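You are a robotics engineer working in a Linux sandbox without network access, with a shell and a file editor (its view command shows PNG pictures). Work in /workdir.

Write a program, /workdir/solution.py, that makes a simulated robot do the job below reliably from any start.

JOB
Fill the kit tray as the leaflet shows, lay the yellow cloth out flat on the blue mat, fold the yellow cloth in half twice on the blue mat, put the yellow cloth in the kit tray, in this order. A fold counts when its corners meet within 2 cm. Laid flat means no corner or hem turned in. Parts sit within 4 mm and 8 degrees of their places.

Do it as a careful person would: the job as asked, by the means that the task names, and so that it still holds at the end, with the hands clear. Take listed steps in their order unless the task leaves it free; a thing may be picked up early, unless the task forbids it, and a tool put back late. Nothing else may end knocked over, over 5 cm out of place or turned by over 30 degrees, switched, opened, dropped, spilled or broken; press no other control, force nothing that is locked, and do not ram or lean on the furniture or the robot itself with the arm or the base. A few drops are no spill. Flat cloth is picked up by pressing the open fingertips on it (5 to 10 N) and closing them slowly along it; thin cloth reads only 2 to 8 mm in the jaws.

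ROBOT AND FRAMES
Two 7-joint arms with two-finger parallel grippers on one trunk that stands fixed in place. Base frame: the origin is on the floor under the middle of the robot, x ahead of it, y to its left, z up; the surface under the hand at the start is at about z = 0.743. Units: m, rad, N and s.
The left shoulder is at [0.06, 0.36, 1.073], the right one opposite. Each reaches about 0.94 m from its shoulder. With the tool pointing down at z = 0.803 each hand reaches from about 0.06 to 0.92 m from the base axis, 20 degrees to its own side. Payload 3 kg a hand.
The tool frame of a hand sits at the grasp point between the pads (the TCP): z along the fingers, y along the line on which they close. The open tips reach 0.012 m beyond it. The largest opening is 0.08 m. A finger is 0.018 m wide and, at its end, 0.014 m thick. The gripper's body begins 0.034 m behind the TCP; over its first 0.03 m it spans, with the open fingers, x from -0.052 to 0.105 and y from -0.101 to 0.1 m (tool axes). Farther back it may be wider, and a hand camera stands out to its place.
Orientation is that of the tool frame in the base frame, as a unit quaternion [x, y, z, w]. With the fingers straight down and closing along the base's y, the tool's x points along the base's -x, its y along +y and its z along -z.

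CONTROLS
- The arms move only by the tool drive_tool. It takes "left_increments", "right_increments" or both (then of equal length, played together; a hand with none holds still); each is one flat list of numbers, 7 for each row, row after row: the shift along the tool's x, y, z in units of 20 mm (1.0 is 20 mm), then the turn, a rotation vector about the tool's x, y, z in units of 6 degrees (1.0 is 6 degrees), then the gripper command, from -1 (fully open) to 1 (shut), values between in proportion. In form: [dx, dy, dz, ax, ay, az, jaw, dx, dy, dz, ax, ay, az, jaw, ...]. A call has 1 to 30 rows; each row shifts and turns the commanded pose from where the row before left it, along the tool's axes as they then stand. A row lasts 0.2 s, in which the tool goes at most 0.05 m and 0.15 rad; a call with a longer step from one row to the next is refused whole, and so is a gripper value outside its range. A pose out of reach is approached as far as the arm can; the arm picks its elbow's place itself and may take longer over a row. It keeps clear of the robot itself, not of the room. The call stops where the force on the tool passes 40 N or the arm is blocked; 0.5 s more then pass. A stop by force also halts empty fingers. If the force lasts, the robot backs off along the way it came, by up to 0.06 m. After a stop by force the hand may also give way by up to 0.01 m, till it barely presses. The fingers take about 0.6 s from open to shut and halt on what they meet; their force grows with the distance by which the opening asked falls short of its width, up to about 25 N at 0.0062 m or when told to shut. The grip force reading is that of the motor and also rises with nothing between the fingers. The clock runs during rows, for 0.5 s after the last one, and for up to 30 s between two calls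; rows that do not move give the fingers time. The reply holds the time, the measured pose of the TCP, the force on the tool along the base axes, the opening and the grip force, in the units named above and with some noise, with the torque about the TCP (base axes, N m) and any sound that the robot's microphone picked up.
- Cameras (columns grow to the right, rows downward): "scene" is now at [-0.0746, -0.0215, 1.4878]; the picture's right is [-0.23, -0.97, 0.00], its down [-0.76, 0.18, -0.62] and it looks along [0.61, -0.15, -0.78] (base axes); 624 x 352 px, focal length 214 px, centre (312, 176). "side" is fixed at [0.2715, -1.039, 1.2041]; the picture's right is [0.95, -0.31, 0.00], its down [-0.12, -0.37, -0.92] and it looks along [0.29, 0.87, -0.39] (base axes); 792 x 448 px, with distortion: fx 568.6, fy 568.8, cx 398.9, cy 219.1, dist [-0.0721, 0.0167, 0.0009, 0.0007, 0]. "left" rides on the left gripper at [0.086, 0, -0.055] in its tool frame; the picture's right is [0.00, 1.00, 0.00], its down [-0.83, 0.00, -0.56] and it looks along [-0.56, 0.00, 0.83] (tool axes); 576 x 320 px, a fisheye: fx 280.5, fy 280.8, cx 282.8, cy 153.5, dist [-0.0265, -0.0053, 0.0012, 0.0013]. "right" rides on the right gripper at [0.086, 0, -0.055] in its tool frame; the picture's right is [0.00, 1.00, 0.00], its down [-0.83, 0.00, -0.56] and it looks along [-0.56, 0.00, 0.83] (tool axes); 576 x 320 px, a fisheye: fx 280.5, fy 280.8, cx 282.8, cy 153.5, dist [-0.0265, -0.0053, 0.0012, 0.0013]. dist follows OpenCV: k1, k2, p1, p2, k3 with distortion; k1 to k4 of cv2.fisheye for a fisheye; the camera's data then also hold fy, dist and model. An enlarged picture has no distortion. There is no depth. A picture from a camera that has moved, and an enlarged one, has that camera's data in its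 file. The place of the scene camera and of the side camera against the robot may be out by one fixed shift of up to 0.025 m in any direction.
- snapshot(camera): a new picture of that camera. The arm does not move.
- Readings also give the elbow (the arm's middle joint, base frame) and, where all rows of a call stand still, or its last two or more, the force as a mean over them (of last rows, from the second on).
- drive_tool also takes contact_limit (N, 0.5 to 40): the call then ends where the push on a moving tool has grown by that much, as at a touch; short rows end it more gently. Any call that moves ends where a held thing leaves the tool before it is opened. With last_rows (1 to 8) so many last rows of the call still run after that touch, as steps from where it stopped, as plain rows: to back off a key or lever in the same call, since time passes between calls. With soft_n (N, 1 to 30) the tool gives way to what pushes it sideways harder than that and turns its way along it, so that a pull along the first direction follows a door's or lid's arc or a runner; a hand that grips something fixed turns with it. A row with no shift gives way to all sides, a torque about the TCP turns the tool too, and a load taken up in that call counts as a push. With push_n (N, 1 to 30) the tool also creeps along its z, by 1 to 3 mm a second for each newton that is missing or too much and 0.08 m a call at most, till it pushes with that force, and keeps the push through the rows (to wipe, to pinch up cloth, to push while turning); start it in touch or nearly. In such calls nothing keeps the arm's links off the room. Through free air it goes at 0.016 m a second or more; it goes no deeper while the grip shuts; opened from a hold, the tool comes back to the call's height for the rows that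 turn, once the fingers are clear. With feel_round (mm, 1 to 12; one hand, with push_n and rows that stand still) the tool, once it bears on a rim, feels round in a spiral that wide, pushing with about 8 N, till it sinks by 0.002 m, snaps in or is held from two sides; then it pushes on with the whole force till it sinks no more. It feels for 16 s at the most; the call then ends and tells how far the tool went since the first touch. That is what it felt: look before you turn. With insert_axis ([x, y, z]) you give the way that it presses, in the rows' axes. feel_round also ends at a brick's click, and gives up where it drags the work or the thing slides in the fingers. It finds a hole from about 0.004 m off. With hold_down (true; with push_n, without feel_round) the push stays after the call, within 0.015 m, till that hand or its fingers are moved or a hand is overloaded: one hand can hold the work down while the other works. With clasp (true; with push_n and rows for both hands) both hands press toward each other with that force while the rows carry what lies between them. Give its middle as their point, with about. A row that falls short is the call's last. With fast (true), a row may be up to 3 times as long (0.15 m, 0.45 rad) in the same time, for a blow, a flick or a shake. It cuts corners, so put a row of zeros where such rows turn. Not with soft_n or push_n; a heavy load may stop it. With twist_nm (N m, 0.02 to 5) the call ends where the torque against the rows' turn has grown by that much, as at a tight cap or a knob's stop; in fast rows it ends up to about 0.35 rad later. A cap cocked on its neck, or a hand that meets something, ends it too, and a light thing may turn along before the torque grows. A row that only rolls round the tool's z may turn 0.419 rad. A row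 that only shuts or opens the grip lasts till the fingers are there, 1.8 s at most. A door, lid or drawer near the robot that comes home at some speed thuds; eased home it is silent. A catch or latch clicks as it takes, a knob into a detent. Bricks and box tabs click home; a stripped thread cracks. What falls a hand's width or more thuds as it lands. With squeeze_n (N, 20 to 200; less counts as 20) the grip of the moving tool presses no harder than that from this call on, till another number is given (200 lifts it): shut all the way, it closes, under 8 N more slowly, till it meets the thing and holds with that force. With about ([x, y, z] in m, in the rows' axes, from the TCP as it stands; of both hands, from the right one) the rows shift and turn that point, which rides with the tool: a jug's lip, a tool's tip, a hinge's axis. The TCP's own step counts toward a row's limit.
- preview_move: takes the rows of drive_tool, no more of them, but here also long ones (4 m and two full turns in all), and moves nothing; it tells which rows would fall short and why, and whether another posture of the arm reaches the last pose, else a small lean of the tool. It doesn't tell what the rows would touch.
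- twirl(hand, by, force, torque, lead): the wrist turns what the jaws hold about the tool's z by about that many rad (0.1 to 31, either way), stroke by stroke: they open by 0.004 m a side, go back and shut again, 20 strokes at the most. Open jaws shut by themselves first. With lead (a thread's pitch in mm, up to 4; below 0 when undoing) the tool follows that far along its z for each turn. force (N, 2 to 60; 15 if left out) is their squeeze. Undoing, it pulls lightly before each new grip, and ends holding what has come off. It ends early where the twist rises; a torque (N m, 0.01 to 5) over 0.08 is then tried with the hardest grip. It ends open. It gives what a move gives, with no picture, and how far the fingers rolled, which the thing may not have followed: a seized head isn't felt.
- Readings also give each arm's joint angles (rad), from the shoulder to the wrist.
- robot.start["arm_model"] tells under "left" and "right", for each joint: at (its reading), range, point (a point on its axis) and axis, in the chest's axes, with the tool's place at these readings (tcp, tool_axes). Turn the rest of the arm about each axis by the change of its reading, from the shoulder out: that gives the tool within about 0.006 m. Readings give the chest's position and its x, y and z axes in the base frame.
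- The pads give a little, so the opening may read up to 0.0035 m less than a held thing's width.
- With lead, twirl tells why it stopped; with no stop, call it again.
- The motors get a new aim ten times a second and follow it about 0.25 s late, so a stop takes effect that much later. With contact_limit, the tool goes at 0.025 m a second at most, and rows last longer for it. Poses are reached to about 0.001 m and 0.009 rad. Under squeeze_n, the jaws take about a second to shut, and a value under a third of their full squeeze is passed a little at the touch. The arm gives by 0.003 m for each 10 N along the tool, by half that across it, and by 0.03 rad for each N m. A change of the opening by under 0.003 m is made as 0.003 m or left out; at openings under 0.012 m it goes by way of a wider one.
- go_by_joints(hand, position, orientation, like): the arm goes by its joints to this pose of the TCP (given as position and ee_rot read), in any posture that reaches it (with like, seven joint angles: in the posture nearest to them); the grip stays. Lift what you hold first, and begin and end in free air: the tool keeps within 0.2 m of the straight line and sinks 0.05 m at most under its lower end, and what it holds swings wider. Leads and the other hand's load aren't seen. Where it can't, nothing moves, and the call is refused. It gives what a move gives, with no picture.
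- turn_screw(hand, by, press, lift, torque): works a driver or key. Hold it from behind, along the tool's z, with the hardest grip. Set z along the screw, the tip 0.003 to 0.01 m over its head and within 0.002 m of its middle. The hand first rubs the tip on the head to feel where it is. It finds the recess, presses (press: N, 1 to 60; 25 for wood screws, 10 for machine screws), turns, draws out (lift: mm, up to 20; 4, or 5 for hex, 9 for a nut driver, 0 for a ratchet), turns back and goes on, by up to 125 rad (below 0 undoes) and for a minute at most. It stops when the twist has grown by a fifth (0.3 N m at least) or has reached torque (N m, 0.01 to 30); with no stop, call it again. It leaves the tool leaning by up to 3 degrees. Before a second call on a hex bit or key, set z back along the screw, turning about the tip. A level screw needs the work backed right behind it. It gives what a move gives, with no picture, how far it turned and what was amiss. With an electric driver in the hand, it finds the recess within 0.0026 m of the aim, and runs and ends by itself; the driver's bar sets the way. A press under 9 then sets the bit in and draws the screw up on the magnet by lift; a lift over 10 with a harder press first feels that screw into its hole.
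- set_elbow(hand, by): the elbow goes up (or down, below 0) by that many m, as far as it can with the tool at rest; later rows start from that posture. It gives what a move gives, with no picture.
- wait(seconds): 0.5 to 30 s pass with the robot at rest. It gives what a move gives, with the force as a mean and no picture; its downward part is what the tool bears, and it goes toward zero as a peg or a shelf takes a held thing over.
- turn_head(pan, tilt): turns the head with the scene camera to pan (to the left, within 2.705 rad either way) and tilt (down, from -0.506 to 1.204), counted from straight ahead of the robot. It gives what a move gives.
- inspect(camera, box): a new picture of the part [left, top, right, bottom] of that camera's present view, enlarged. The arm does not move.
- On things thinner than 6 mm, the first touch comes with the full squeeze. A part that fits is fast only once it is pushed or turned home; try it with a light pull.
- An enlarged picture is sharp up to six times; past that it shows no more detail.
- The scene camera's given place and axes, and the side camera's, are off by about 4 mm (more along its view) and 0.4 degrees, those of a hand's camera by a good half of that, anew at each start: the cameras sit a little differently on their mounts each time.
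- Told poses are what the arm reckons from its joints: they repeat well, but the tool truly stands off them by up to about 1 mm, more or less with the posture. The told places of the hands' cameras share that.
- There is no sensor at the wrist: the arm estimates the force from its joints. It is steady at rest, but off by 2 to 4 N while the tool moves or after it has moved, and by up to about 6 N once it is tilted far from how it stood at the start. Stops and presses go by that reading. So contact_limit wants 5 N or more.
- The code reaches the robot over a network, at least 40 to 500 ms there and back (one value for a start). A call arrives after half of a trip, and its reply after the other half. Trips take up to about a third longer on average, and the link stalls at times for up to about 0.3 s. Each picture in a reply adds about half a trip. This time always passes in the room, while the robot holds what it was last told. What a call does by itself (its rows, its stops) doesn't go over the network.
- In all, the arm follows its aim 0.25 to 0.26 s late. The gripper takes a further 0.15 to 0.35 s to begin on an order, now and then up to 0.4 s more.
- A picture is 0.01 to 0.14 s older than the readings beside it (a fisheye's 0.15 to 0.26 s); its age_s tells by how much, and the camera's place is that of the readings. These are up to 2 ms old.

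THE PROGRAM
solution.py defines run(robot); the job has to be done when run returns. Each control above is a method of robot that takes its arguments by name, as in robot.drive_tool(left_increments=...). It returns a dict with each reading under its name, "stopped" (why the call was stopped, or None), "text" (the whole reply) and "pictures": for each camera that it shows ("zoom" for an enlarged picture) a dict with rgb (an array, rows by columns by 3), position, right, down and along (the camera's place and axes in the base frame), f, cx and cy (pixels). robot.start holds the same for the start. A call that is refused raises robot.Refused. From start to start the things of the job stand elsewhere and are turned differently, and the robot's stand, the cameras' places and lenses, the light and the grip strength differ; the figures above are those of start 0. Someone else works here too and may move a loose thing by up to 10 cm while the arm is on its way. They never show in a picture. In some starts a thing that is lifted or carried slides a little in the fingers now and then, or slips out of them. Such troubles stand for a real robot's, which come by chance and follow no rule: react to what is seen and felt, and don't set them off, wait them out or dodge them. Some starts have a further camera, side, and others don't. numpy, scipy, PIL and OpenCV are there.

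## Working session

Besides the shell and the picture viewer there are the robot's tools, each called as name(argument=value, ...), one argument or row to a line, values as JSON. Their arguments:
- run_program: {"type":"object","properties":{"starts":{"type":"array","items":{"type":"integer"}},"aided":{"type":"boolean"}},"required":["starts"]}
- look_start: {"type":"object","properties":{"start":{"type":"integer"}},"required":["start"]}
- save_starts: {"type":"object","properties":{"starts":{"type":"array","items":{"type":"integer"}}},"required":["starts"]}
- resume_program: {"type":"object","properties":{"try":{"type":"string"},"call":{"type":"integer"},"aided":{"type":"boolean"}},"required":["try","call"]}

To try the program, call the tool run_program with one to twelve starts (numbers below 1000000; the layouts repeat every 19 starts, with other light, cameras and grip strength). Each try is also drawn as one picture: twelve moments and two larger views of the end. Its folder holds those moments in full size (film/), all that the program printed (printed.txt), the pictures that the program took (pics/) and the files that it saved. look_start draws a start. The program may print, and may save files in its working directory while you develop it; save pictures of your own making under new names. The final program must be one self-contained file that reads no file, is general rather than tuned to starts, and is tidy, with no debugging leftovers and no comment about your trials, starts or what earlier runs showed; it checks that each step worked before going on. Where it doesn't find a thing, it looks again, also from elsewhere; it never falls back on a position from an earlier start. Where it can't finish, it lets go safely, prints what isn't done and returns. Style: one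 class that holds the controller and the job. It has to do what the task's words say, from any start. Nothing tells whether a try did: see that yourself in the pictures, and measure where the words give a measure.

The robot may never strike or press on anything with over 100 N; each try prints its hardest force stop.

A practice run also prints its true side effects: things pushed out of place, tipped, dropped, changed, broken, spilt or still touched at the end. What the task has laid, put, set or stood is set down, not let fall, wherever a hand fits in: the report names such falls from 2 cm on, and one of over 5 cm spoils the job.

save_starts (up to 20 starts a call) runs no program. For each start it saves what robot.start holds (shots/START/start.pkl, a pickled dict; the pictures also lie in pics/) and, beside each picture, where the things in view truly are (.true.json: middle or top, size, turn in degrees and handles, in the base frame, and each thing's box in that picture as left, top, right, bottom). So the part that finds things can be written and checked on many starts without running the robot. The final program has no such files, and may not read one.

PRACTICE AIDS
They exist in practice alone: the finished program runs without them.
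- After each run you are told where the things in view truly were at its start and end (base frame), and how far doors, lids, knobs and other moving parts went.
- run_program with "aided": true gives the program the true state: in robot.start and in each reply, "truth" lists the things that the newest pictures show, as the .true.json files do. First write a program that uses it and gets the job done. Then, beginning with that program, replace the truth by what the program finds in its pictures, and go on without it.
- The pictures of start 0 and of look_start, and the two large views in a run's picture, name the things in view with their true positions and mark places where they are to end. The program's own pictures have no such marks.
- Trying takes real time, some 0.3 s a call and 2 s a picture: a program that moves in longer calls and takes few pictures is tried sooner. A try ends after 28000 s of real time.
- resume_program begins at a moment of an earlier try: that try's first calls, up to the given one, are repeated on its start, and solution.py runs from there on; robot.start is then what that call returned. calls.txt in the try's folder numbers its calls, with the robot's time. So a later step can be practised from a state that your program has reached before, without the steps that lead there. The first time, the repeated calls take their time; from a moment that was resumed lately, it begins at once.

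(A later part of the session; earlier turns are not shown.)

run_program(
  starts=[1,2,9,14,7,17],
)

```text
start 1: the program ran to its end; ended at 645 s after 330 calls; force stops 0; side effects: none; picture: runs/023_start1/film.png
truly, at the start (base frame, m): green service fuse middle [0.555, 0.367, 0.765], turned 113.0 degrees; red service fuse middle [0.491, 0.33, 0.765], turned 99.0 degrees; blue service fuse middle [0.611, 0.164, 0.765], turned -81.0 degrees; yellow service fuse middle [0.492, 0.249, 0.765], turned -9.0 degrees; purple tape roll middle [0.579, 0.275, 0.749], turned 74.0 degrees; yellow cloth middle [0.803, 0.257, 0.758], its own corners [[0.84, 0.346, 0.741], [0.787, 0.277, 0.741], [0.7, 0.188, 0.741], [0.892, 0.2, 0.742]], 26% lying open; blue mat top [0.66, -0.07, 0.743], turned -90.0 degrees; kit tray top [0.59, -0.415, 0.744], turned -90.0 degrees; kit tray middle [0.63, -0.415, 0.76], turned -90.0 degrees
truly, at the end (base frame, m): green service fuse middle [0.741, -0.328, 0.769], turned -82.0 degrees; red service fuse middle [0.741, -0.361, 0.769], turned -22.0 degrees; blue service fuse middle [0.741, -0.396, 0.769], turned 53.0 degrees; yellow service fuse middle [0.741, -0.429, 0.769], turned 139.0 degrees; purple tape roll middle [0.739, -0.487, 0.771], turned 107.0 degrees; yellow cloth middle [0.803, 0.257, 0.758], its own corners [[0.84, 0.346, 0.741], [0.787, 0.277, 0.741], [0.7, 0.188, 0.741], [0.892, 0.2, 0.742]], 26% lying open; blue mat top [0.66, -0.07, 0.743], turned -90.0 degrees; kit tray top [0.59, -0.415, 0.744], turned -90.0 degrees; kit tray middle [0.63, -0.415, 0.76], turned -90.0 degrees; service kit leaflet middle [1.054, -0.219, 0.873], turned -77.0 degrees

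start 2: the program ran to its end; ended at 415 s after 218 calls; force stops 0; side effects: none; picture: runs/023_start2/film.png
truly, at the start (base frame, m): green service fuse middle [0.355, 0.205, 0.765], turned 42.0 degrees; red service fuse middle [0.437, 0.375, 0.765], turned 46.0 degrees; blue service fuse middle [0.3, 0.24, 0.765], turned -159.0 degrees; yellow service fuse middle [0.319, 0.287, 0.765], turned 104.0 degrees; purple tape roll middle [0.479, 0.29, 0.749], turned -55.0 degrees; yellow cloth middle [0.579, 0.257, 0.757], its own corners [[0.622, 0.357, 0.741], [0.572, 0.292, 0.74], [0.484, 0.179, 0.744], [0.62, 0.238, 0.743]], 20% lying open; blue mat top [0.51, -0.02, 0.743], turned -90.0 degrees; kit tray top [0.44, -0.365, 0.744], turned -90.0 degrees
truly, at the end (base frame, m): green service fuse middle [0.589, -0.278, 0.769], turned 49.0 degrees; red service fuse middle [0.589, -0.311, 0.769], turned -12.0 degrees; blue service fuse middle [0.589, -0.346, 0.769], turned -169.0 degrees; yellow service fuse middle [0.589, -0.379, 0.769], turned 96.0 degrees; purple tape roll middle [0.589, -0.438, 0.771], turned -105.0 degrees; yellow cloth middle [0.579, 0.257, 0.757], its own corners [[0.622, 0.357, 0.741], [0.572, 0.292, 0.74], [0.484, 0.179, 0.744], [0.62, 0.238, 0.743]], 20% lying open; blue mat top [0.51, -0.02, 0.743], turned -90.0 degrees; kit tray top [0.44, -0.365, 0.744], turned -90.0 degrees; kit tray middle [0.48, -0.365, 0.76], turned -90.0 degrees; service kit leaflet middle [0.891, -0.278, 0.873], turned -106.0 degrees

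start 9: the program ran to its end; ended at 369 s after 171 calls; force stops 0; side effects: none; picture: runs/023_start9/film.png
truly, at the start (base frame, m): green service fuse middle [0.479, 0.261, 0.765], turned -166.0 degrees; red service fuse middle [0.541, 0.485, 0.765], turned -65.0 degrees; blue service fuse middle [0.476, 0.374, 0.765], turned -56.0 degrees; yellow service fuse middle [0.426, 0.331, 0.765], turned 90.0 degrees; purple tape roll middle [0.379, 0.45, 0.749], turned 112.0 degrees; yellow cloth middle [0.679, 0.313, 0.76], its own corners [[0.693, 0.427, 0.741], [0.664, 0.343, 0.741], [0.627, 0.194, 0.744], [0.613, 0.242, 0.741]], 22% lying open; blue mat top [0.56, 0.03, 0.743], turned -90.0 degrees; kit tray top [0.49, -0.315, 0.744], turned -90.0 degrees; kit tray middle [0.53, -0.315, 0.76], turned -90.0 degrees
truly, at the end (base frame, m): green service fuse middle [0.64, -0.227, 0.769], turned -146.0 degrees; red service fuse middle [0.639, -0.262, 0.769], turned -44.0 degrees; blue service fuse middle [0.64, -0.296, 0.769], turned -36.0 degrees; yellow service fuse middle [0.64, -0.33, 0.769], turned 110.0 degrees; purple tape roll middle [0.639, -0.387, 0.771], turned 133.0 degrees; yellow cloth middle [0.679, 0.313, 0.76], its own corners [[0.693, 0.427, 0.741], [0.664, 0.343, 0.741], [0.627, 0.194, 0.744], [0.613, 0.242, 0.741]], 22% lying open; blue mat top [0.56, 0.03, 0.743], turned -90.0 degrees; kit tray top [0.49, -0.315, 0.744], turned -90.0 degrees; kit tray middle [0.53, -0.315, 0.76], turned -90.0 degrees; service kit leaflet middle [0.908, -0.243, 0.873], turned -87.0 degrees

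start 14: the program ran to its end; ended at 229 s after 123 calls; force stops 0; side effects: none; picture: runs/023_start14/film.png
truly, at the start (base frame, m): green service fuse middle [0.336, 0.154, 0.765], turned 149.0 degrees; red service fuse middle [0.286, 0.209, 0.765], turned -110.0 degrees; blue service fuse middle [0.436, 0.285, 0.765], turned -32.0 degrees; yellow service fuse middle [0.267, 0.127, 0.765], turned 150.0 degrees; purple tape roll middle [0.411, 0.202, 0.749], turned -94.0 degrees; yellow cloth middle [0.585, 0.233, 0.759], its own corners [[0.637, 0.33, 0.741], [0.594, 0.263, 0.74], [0.512, 0.119, 0.741], [0.492, 0.223, 0.741]], 24% lying open; blue mat top [0.46, -0.12, 0.743], turned -90.0 degrees; kit tray top [0.39, -0.465, 0.744], turned -90.0 degrees; service kit leaflet middle [0.838, -0.326, 0.873], turned -79.0 degrees; kit tray middle [0.43, -0.465, 0.76], turned -90.0 degrees
truly, at the end (base frame, m): green service fuse middle [0.54, -0.378, 0.769], turned 168.0 degrees; red service fuse middle [0.54, -0.41, 0.769], turned -106.0 degrees; blue service fuse middle [0.54, -0.444, 0.769], turned -5.0 degrees; yellow service fuse middle [0.54, -0.478, 0.769], turned 164.0 degrees; purple tape roll middle [0.54, -0.537, 0.771], turned -79.0 degrees; yellow cloth middle [0.585, 0.233, 0.759], its own corners [[0.637, 0.33, 0.741], [0.594, 0.263, 0.74], [0.512, 0.119, 0.741], [0.492, 0.223, 0.741]], 24% lying open; blue mat top [0.46, -0.12, 0.743], turned -90.0 degrees; kit tray top [0.39, -0.465, 0.744], turned -90.0 degrees; kit tray middle [0.43, -0.465, 0.76], turned -90.0 degrees; service kit leaflet middle [0.838, -0.326, 0.873], turned -79.0 degrees

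start 7: the program ran to its end; ended at 204 s after 106 calls; force stops 0; side effects: none; picture: runs/023_start7/film.png
truly, at the start (base frame, m): green service fuse middle [0.37, 0.237, 0.765], turned 173.0 degrees; red service fuse middle [0.402, 0.105, 0.765], turned 164.0 degrees; blue service fuse middle [0.452, 0.141, 0.765], turned -154.0 degrees; yellow service fuse middle [0.472, 0.047, 0.765], turned -91.0 degrees; purple tape roll middle [0.557, 0.17, 0.749], turned -172.0 degrees; yellow cloth middle [0.681, 0.112, 0.759], its own corners [[0.714, 0.197, 0.741], [0.679, 0.109, 0.74], [0.588, 0.018, 0.744], [0.622, 0.169, 0.742]], 25% lying open; blue mat top [0.56, -0.17, 0.743], turned -90.0 degrees; kit tray top [0.49, -0.515, 0.744], turned -90.0 degrees; service kit leaflet middle [0.968, -0.365, 0.873], turned -96.0 degrees; kit tray middle [0.53, -0.515, 0.76], turned -90.0 degrees
truly, at the end (base frame, m): green service fuse middle [0.641, -0.429, 0.769], turned -130.0 degrees; red service fuse middle [0.641, -0.462, 0.769], turned 179.0 degrees; blue service fuse middle [0.641, -0.495, 0.769], turned -136.0 degrees; yellow service fuse middle [0.64, -0.531, 0.769], turned -67.0 degrees; purple tape roll middle [0.64, -0.588, 0.771], turned -99.0 degrees; yellow cloth middle [0.681, 0.112, 0.759], its own corners [[0.714, 0.197, 0.741], [0.679, 0.109, 0.74], [0.588, 0.018, 0.744], [0.622, 0.169, 0.742]], 25% lying open; blue mat top [0.56, -0.17, 0.743], turned -90.0 degrees; kit tray top [0.49, -0.515, 0.744], turned -90.0 degrees; kit tray middle [0.53, -0.516, 0.76], turned -90.0 degrees; service kit leaflet middle [0.968, -0.365, 0.873], turned -96.0 degrees

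start 17: the program ran to its end; ended at 384 s after 205 calls; force stops 0; side effects: none; picture: runs/023_start17/film.png
truly, at the start (base frame, m): green service fuse middle [0.419, 0.114, 0.765], turned 167.0 degrees; red service fuse middle [0.306, 0.157, 0.765], turned -94.0 degrees; blue service fuse middle [0.479, 0.327, 0.765], turned -166.0 degrees; yellow service fuse middle [0.286, 0.219, 0.765], turned 103.0 degrees; purple tape roll middle [0.361, 0.225, 0.749], turned -71.0 degrees; yellow cloth middle [0.539, 0.237, 0.759], its own corners [[0.542, 0.338, 0.741], [0.524, 0.253, 0.741], [0.486, 0.104, 0.753], [0.591, 0.218, 0.741]], 21% lying open; blue mat top [0.46, -0.12, 0.743], turned -90.0 degrees; kit tray top [0.39, -0.465, 0.744], turned -90.0 degrees; kit tray middle [0.43, -0.465, 0.76], turned -90.0 degrees; service kit leaflet middle [0.832, -0.389, 0.873], turned -98.0 degrees
truly, at the end (base frame, m): green service fuse middle [0.419, 0.114, 0.765], turned 167.0 degrees; red service fuse middle [0.306, 0.157, 0.765], turned -94.0 degrees; blue service fuse middle [0.543, -0.44, 0.769], turned -18.0 degrees; yellow service fuse middle [0.542, -0.475, 0.769], turned 104.0 degrees; purple tape roll middle [0.361, 0.225, 0.749], turned -71.0 degrees; yellow cloth middle [0.539, 0.237, 0.758], its own corners [[0.542, 0.339, 0.741], [0.524, 0.253, 0.741], [0.486, 0.104, 0.753], [0.591, 0.218, 0.741]], 21% lying open; blue mat top [0.46, -0.12, 0.743], turned -90.0 degrees; kit tray top [0.392, -0.461, 0.744], turned -90.0 degrees; service kit leaflet middle [0.832, -0.389, 0.873], turned -98.0 degrees; kit tray middle [0.432, -0.461, 0.76], turned -90.0 degrees
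EXC tray)
    ~~~~~~~~~~~^^
  File "solution.py", line 422, in fill_tray
    raise LookupError(f'the {colour} part could not be put in its place')
LookupError: the blue part could not be put in its place
```

```bash
cd /workdir; tail -qn1 runs/023_*/log.txt; grep -n -A45 "advance blue" runs/023_start17/log.txt | grep -v "^.*right_\|left_" | head -70 | cut -c1-200; for s in 1 2 9 14 7; do echo == $s; grep -c "held thing" runs/023_start$s/log.txt; grep "SHORT\|feel_round\|lying_fuse ->\|None" runs/023_start$s/log.txt | cut -c1-170; done
```

```text
 end t 644.7 calls 330 real 548
 end t 228.6 calls 123 real 185
 end t 383.4 calls 205 real 374
 end t 414.0 calls 218 real 351
 end t 203.7 calls 106 real 162
 end t 367.7 calls 171 real 279
31: advance blue t=64 c=34
32-   locate left blue t=65 c=35
33-     peak ([0.476, 0.3296],1.014)
34-    locate -> ([0.476, 0.3296],None)
35-   take left blue (0.476,0.3296,0.774) t=68 c=37
36-     ~ 41 {'contact_limit': 9}  l[0.4759, 0.329, 0.7739] F[-0.2, -1.1, 2.0] w0.044
37-    take -> True
38-   set_down left blue 0.034 t=76 c=43
39-     ~ 44 {} stopped in row 6 (left hand): the held thing left the tool; the commanded p l[0.4401, 0.2014, 0.8305] F[-2.9, 1.0, 2.6] w0.0
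40-  advance -> False
41: advance blue t=80 c=46
42-   find_parts left [0.4401, 0.2014] blue t=80 c=46
43-     peak ([0.6362, 0.0393],0.4993)
44-     lying_fuse pic blue arr(301, 301, 2) 0.74 arr(301, 301) t=82 c=49
45-       peak ([0.4791, 0.2544],1.056)
46-      lying_fuse -> ([0.4791, 0.2544],1.056,30)
47-     peak ([0.306, 0.1573],0.8671)
48-     peak ([0.4167, 0.1158],0.888)
49-     peak ([0.3592, 0.224],0.7339)
50-   locate left blue t=82 c=49
51-     peak ([0.4742, 0.2581],0.4719)
52-     lying_fuse pic blue arr(121, 121, 2) 0.74 t=90 c=53
53-       peak ([0.4797, 0.2552],1.224)
54-      lying_fuse -> ([0.4797, 0.2552],1.224,30)
55-     peak ([0.4796, 0.255],0.45)
56-    locate -> ([0.4797, 0.2552],30)
57-   lay_ready left blue [0.4797, 0.2552] 30 t=90 c=53
58-     take left blue (0.4797,0.2552,0.755) t=90 c=53
59-       ~ 55 {'contact_limit': 9}  l[0.4801, 0.2557, 0.754] F[-1.8, -0.8, 2.6] w0.0432
60-      take -> True
61-     set_down left blue 0.015 t=101 c=57
62-       ~ 60 {'contact_limit': 6} stopped in row 8 (left hand): the force on the tool changed by as much as w l[0.3724, -0.0364, 0.7571] F[-2.0, -0.5, 2.4] w0.0208
63-  advance -> False
64: advance blue t=111 c=62
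65-   locate right blue t=114 c=63
66-     peak ([0.3649, -0.0714],0.4908)
67-     lying_fuse pic blue arr(121, 121, 2) 0.743 t=120 c=67
68-       peak ([0.3792, -0.0334],1.124)
69-      lying_fuse -> ([0.3792, -0.0334],1.124,90)
70-     peak ([0.3738, -0.0533],0.4574)
71-    locate -> ([0.3792, -0.0334],90)
72-   stand_up blue [0.3792, -0.0334] 90 t=120 c=67
73-     take right blue (0.3792,-0.02444,0.76) t=120 c=67
74-       ~ 69 {'contact_limit': 9}  r[0.3793, -0.0251, 0.7593] F[2.8, 1.8, -1.5] w0.0436
75-      take -> True
76-     set_down right blue 0.037 t=128 c=71
77-       ~ 74 {'contact_limit': 6} stopped in row 8 (right hand): the force on the tool changed by as much as  r[0.3721, -0.037, 0.7812] F[2.6, 2.5, -1.7] w0.0208
78-  advance -> False
79: advance blue t=136 c=76
80-   locate right blue t=136 c=76
81-     peak ([0.3724, -0.0383],0.6465)
82-     lying_fuse pic blue arr(121, 121, 2) 0.743 t=141 c=80
83-       peak ([0.3495, -0.0358],0.3172)
84-      lying_fuse -> ([0.3495, -0.0358],0.3172,350)
85-     peak ([0.3723, -0.0389],0.7482)
86-    locate -> ([0.3723, -0.0389],None)
87-   take right blue (0.3723,-0.03893,0.777) t=141 c=80
88-     ~ 82 {'contact_limit': 9}  r[0.372, -0.0388, 0.7764] F[2.1, -0.1, 0.9] w0.0436
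89-    take -> True
90-   insert blue t=149 c=84
91-     peak ([0.5398, -0.445],0.868)
92-     ~ 91 {'contact_limit': 6} stopped in row 13 (right hand): the force on the tool changed by as much as r[0.5396, -0.445, 0.7823] F[2.5, -1.2, 0.3] w0.0208
93-     ~ 92 {'push_n': 9, 'feel_round': 5}  r[0.5426, -0.44, 0.7816] F[-4.3, 2.2, 5.7] w0.0208
94-     time: 177.4
105-    insert -> True
106-   is_seated blue t=181 c=94
107-     peak ([0.5424, -0.4398],1.031)
108-    is_seated -> False
109-  advance -> False
110: advance blue t=184 c=96
== 1
2
    locate -> ([0.4899, 0.2502],None)
   SHORT {left:{at:(0.6805,-0.0436,0.78)}} [0.6499, 0.0011, 0.8301] [0.4507, -0.4507, 1.0801]
     SHORT {right:{at:[0.6946, -0.0436, 1.1188],yaw:0,pitch:-30,jaws:0.08}} [0.3991, 0.4289, 1.1503] [0.6657, -0.0893, 1.1146]
      lying_fuse -> ([0.6658, -0.0006],1.229,0)
     SHORT {right:{at:[0.6915, 0.0308, 0.8695],yaw:50.68,pitch:-34}} [0.3996, 0.4287, 1.1502] [0.6781, 0.0149, 0.8778]
      lying_fuse -> ([0.6642, 0.0001],1.35,0)
      lying_fuse -> ([0.5607, 0.0034],1.203,90)
    locate -> ([0.5617, 0.0044],None)
    locate -> ([0.608, 0.1656],None)
   SHORT {left:{at:(0.6805,-0.0436,0.78)}} [0.6742, -0.0272, 0.8288] [0.45, -0.4493, 1.0812]
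     SHORT {right:{at:[0.6946, -0.0436, 1.1188],yaw:0,pitch:-30,jaws:0.08}} [0.4009, 0.4296, 1.15] [0.6673, -0.0899, 1.113]
      lying_fuse -> ([0.6752, -0.0261],1.001,30)
     SHORT {right:{at:[0.702, 0.0043, 0.8695],yaw:48.5,pitch:-34}} [0.4011, 0.4292, 1.1501] [0.6893, -0.0098, 0.8772]
      lying_fuse -> ([0.6739, -0.0256],1.055,30)
      lying_fuse -> ([0.5612, 0.0059],0.9386,90)
      lying_fuse -> ([0.5717, -0.0156],0.2672,120)
    locate -> ([0.5607, 0.0043],None)
    locate -> ([0.4887, 0.3308],None)
     SHORT {right:{at:[0.6946, -0.0436, 1.1188],yaw:0,pitch:-30,jaws:0.08}} [0.4011, 0.4301, 1.1507] [0.6665, -0.089, 1.1118]
      lying_fuse -> ([0.6845, -0.0396],1.234,70)
     SHORT {right:{at:[0.712, -0.0099, 0.8695],yaw:47.16,pitch:-34}} [0.401, 0.4304, 1.1508] [0.6972, -0.0243, 0.8779]
      lying_fuse -> ([0.6828, -0.0386],1.23,70)
     SHORT {right:{at:[0.6971, -0.0392, 1.1188],yaw:0,pitch:-30,jaws:0.08}} [0.4013, 0.4301, 1.1507] [0.69, -0.0392, 1.0416]
      lying_fuse -> ([0.698, -0.0492],1.187,60)
     SHORT {right:{at:[0.7261, -0.0201, 0.8695],yaw:45.97,pitch:-34}} [0.4014, 0.43, 1.1507] [0.7108, -0.036, 0.8783]
      lying_fuse -> ([0.6976, -0.0493],1.179,70)
      lying_fuse -> ([0.5653, 0.0052],1.203,90)
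    locate -> ([0.562, 0.0049],None)
    locate -> ([0.5522, 0.3677],None)
     SHORT {right:{at:[0.6946, -0.0436, 1.1188],yaw:0,pitch:-30,jaws:0.08}} [0.3995, 0.4292, 1.1519] [0.6672, -0.0888, 1.1133]
      lying_fuse -> ([0.67, -0.0435],1.111,110)
     SHORT {right:{at:[0.6975, -0.0137, 0.8695],yaw:47.42,pitch:-34}} [0.3998, 0.4289, 1.1519] [0.6862, -0.025, 0.8754]
      lying_fuse -> ([0.6699, -0.0437],1.127,110)
     SHORT {right:{at:[0.6842, -0.0437, 1.1188],yaw:0,pitch:-30,jaws:0.08}} [0.3997, 0.4289, 1.1519] [0.6789, -0.0437, 1.056]
      lying_fuse -> ([0.6821, 0.0191],1.081,80)
     SHORT {right:{at:[0.7074, 0.0507, 0.8695],yaw:51.36,pitch:-34}} [0.3995, 0.4291, 1.152] [0.6897, 0.0281, 0.8805]
      lying_fuse -> ([0.6811, 0.0173],1.101,80)
      lying_fuse -> ([0.5639, 0.0053],1.092,90)
    locate -> ([0.5616, 0.0048],None)
    locate -> ([0.6001, -0.0652],None)
    locate -> ([0.5769, 0.2757],None)
    locate -> ([0.5631, 0.0051],None)
== 2
2
    locate -> ([0.3178, 0.287],None)
    locate -> ([0.2994, 0.2395],None)
    locate -> ([0.4361, 0.3758],None)
      lying_fuse -> ([0.5316, 0.0081],1.267,30)
      lying_fuse -> ([0.5298, 0.0084],1.344,30)
      lying_fuse -> ([0.4081, 0.0571],1.457,90)
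    locate -> ([0.4052, 0.072],None)
      lying_fuse -> ([0.4079, 0.0717],1.334,260)
      lying_fuse -> ([0.4064, 0.0719],1.363,260)
      lying_fuse -> ([0.4071, 0.0562],1.449,90)
    locate -> ([0.4081, 0.0573],None)
    locate -> ([0.354, 0.2047],None)
    locate -> ([0.4779, 0.2923],None)
    locate -> ([0.4571, 0.2169],None)
    locate -> ([0.471, 0.2279],None)
== 9
0
    locate -> ([0.4289, 0.3337],None)
    locate -> ([0.4579, 0.1148],None)
    locate -> ([0.4781, 0.3763],None)
      lying_fuse -> ([0.4797, 0.1108],0.2191,170)
    locate -> ([0.4583, 0.1145],None)
    locate -> ([0.5432, 0.4879],None)
    locate -> ([0.4569, 0.1142],None)
    locate -> ([0.4813, 0.2634],None)
    locate -> ([0.4575, 0.1151],None)
    locate -> ([0.3807, 0.4532],None)
    locate -> ([0.4581, 0.1138],None)
== 14
0
    locate -> ([0.2665, 0.1288],None)
    locate -> ([0.4379, 0.2849],None)
      lying_fuse -> ([0.3511, -0.0303],0.3426,340)
    locate -> ([0.3728, -0.0381],None)
    locate -> ([0.2858, 0.2113],None)
    locate -> ([0.3362, 0.156],None)
    locate -> ([0.4113, 0.204],None)
== 7
0
    locate -> ([0.4729, 0.0473],None)
    locate -> ([0.4532, 0.1403],None)
    locate -> ([0.4031, 0.105],None)
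    locate -> ([0.3711, 0.237],None)
    locate -> ([0.5573, 0.1696],None)
```

```bash
cd /workdir; ls runs | tr '\n' ' '; for r in runs/005_* runs/006_*; do echo $r; cat $r/log.txt $r/printed.txt 2>/dev/null | grep "^stretch\|^pinch" | cut -c1-150 | awk '{ if ($1=="stretch") printf "%s:%s ", $2,$3; else print "\n" $0}'; echo; done | cut -c1-220 | head -70
```

```text
002_start0 003_start0 004_start0 004_start2 004_start3 004_start9 005_start0 005_start13 005_start2 005_start3 005_start9 006_start9 007_start9 008_start9 009_start9 010_start9 011_start9 012_start9 013_start9 014_start9 015_start9 016_start9 017_start9 018_start9 019_start9 020_start0 020_start7 021_start0 021_start12 022_start12 023_start1 023_start14 023_start17 023_start2 023_start7 023_start9 runs/005_start0

pinch t 40.3 stop None l: [0.5296, -0.1149, 0.7565] F[0.2, -1.9, 8.0] w0.0 g19.5 r: [0.4502, -0.5001, 1.05] F[0.7, -0.6, 0.6] w0.08 g0.2

pinch t 64.5 stop None l: [0.5779, -0.1201, 1.234] F[1.5, -1.5, -0.7] w0.0 g19.5 r: [0.5259, -0.2273, 1.0952] F[0.5, -1.7, 2.2] w0.0 g19.6
0.1164:0.6 0.1267:0.7 0.1366:0.5 0.1465:-0.4 0.1571:0.5 0.1666:0.1 0.1761:0.1 0.1862:0.4 0.1968:0.4 0.2065:0.3 0.2172:-0.2 0.2269:0.9 0.2372:-1.2 0.2468:-0.2 0.2568:2.1 0.2667:1.1 0.2769:0.0 0.2869:0.2 0.297:0.2 0.3071:0
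runs/005_start13

pinch t 41.1 stop None l: [0.5348, -0.0369, 0.7571] F[-0.4, 0.6, 7.2] w0.002 g36.7 r: [0.4496, -0.4497, 1.0504] F[-0.7, -0.6, -1.4] w0.0801 g0.1

pinch t 73.4 stop None l: [0.5584, 0.201, 0.7774] F[-0.4, 0.8, 0.3] w0.002 g37.3 r: [0.6113, -0.025, 0.7578] F[-2.4, -0.2, 6.6] w0.0064 g16.3
0.2031:0.4 0.2132:1.0 0.2229:1.8 0.2328:1.2 0.2428:1.8 0.2524:3.6 0.2605:3.5 0.269:5.9 
runs/005_start2

pinch t 42.0 stop None l: [0.5469, 0.0332, 0.757] F[-0.5, 0.7, 7.0] w0.0021 g32.8 r: [0.4492, -0.4008, 1.0492] F[0.3, -0.7, -0.4] w0.08 g0.0

pinch t 76.2 stop None l: [0.5088, 0.2523, 0.7759] F[1.6, -1.0, -0.2] w0.0021 g33.1 r: [0.5929, 0.0244, 0.7568] F[0.6, -0.9, 6.8] w0.0042 g3.3
0.2168:1.4 0.2269:1.3 0.2367:0.8 0.2469:1.4 0.2562:1.7 0.266:1.8 0.2766:3.0 0.2859:4.6 
runs/005_start3

pinch t 53.9 stop None l: [0.5918, 0.0537, 0.7572] F[-0.3, -0.3, 7.1] w0.0032 g6.9 r: [0.4496, -0.4007, 1.0506] F[0.4, 2.0, 1.4] w0.08 g0.0

pinch t 81.2 stop None l: [0.6081, 0.2503, 0.7787] F[-0.8, 1.1, 0.5] w0.0024 g4.4 r: [0.5721, 0.0643, 0.7602] F[3.5, 3.2, 9.3] w0.0028 g14.2
0.1617:2.8 0.1724:2.2 0.1823:2.6 0.1923:3.8 0.203:2.7 0.2131:3.1 0.2228:2.2 0.2325:1.9 0.2428:2.6 0.2524:2.3 0.2629:2.3 0.2726:3.6 0.2825:4.8 
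runs/005_start9

pinch t 47.0 stop None l: [0.5432, 0.069, 0.7569] F[-0.2, -0.6, 6.9] w0.0022 g25.7 r: [0.4492, -0.3502, 1.0492] F[-0.1, -1.2, -1.5] w0.08 g0.1

pinch t 81.0 stop None l: [0.5597, 0.2994, 0.7766] F[0.8, -0.6, 1.4] w0.0022 g25.7 r: [0.5625, 0.0458, 0.7571] F[-1.1, -0.2, 6.9] w0.0035 g3.5
0.2229:-0.4 0.234:-0.9 0.2441:0.2 0.2535:0.0 0.2628:0.1 0.2729:1.2 0.2822:0.8 0.2928:1.9 0.3027:2.4 0.3128:2.4 0.3207:3.9 0.3296:5.5 
runs/006_start9

pinch t 136.6 stop None l: [0.4605, 0.2267, 0.7677] F[-0.1, 1.9, 1.3] w0.0022 g25.8 r: [0.6308, 0.1107, 0.7564] F[-0.1, -1.8, 7.5] w0.0022 g5.0
0.2112:1.0 0.2215:1.5 0.2314:1.8 0.2392:3.0 0.2463:7.3 
pinch t 180.1 stop None l: [0.6645, 0.1977, 0.7612] F[0.4, 0.6, 7.0] w0.0018 g26.1 r: [0.6818, -0.0577, 0.7564] F[0.7, -0.4, 8.7] w0.0025 g4.7
0.2579:-0.1 0.2659:3.2 0.2729:5.0 
```

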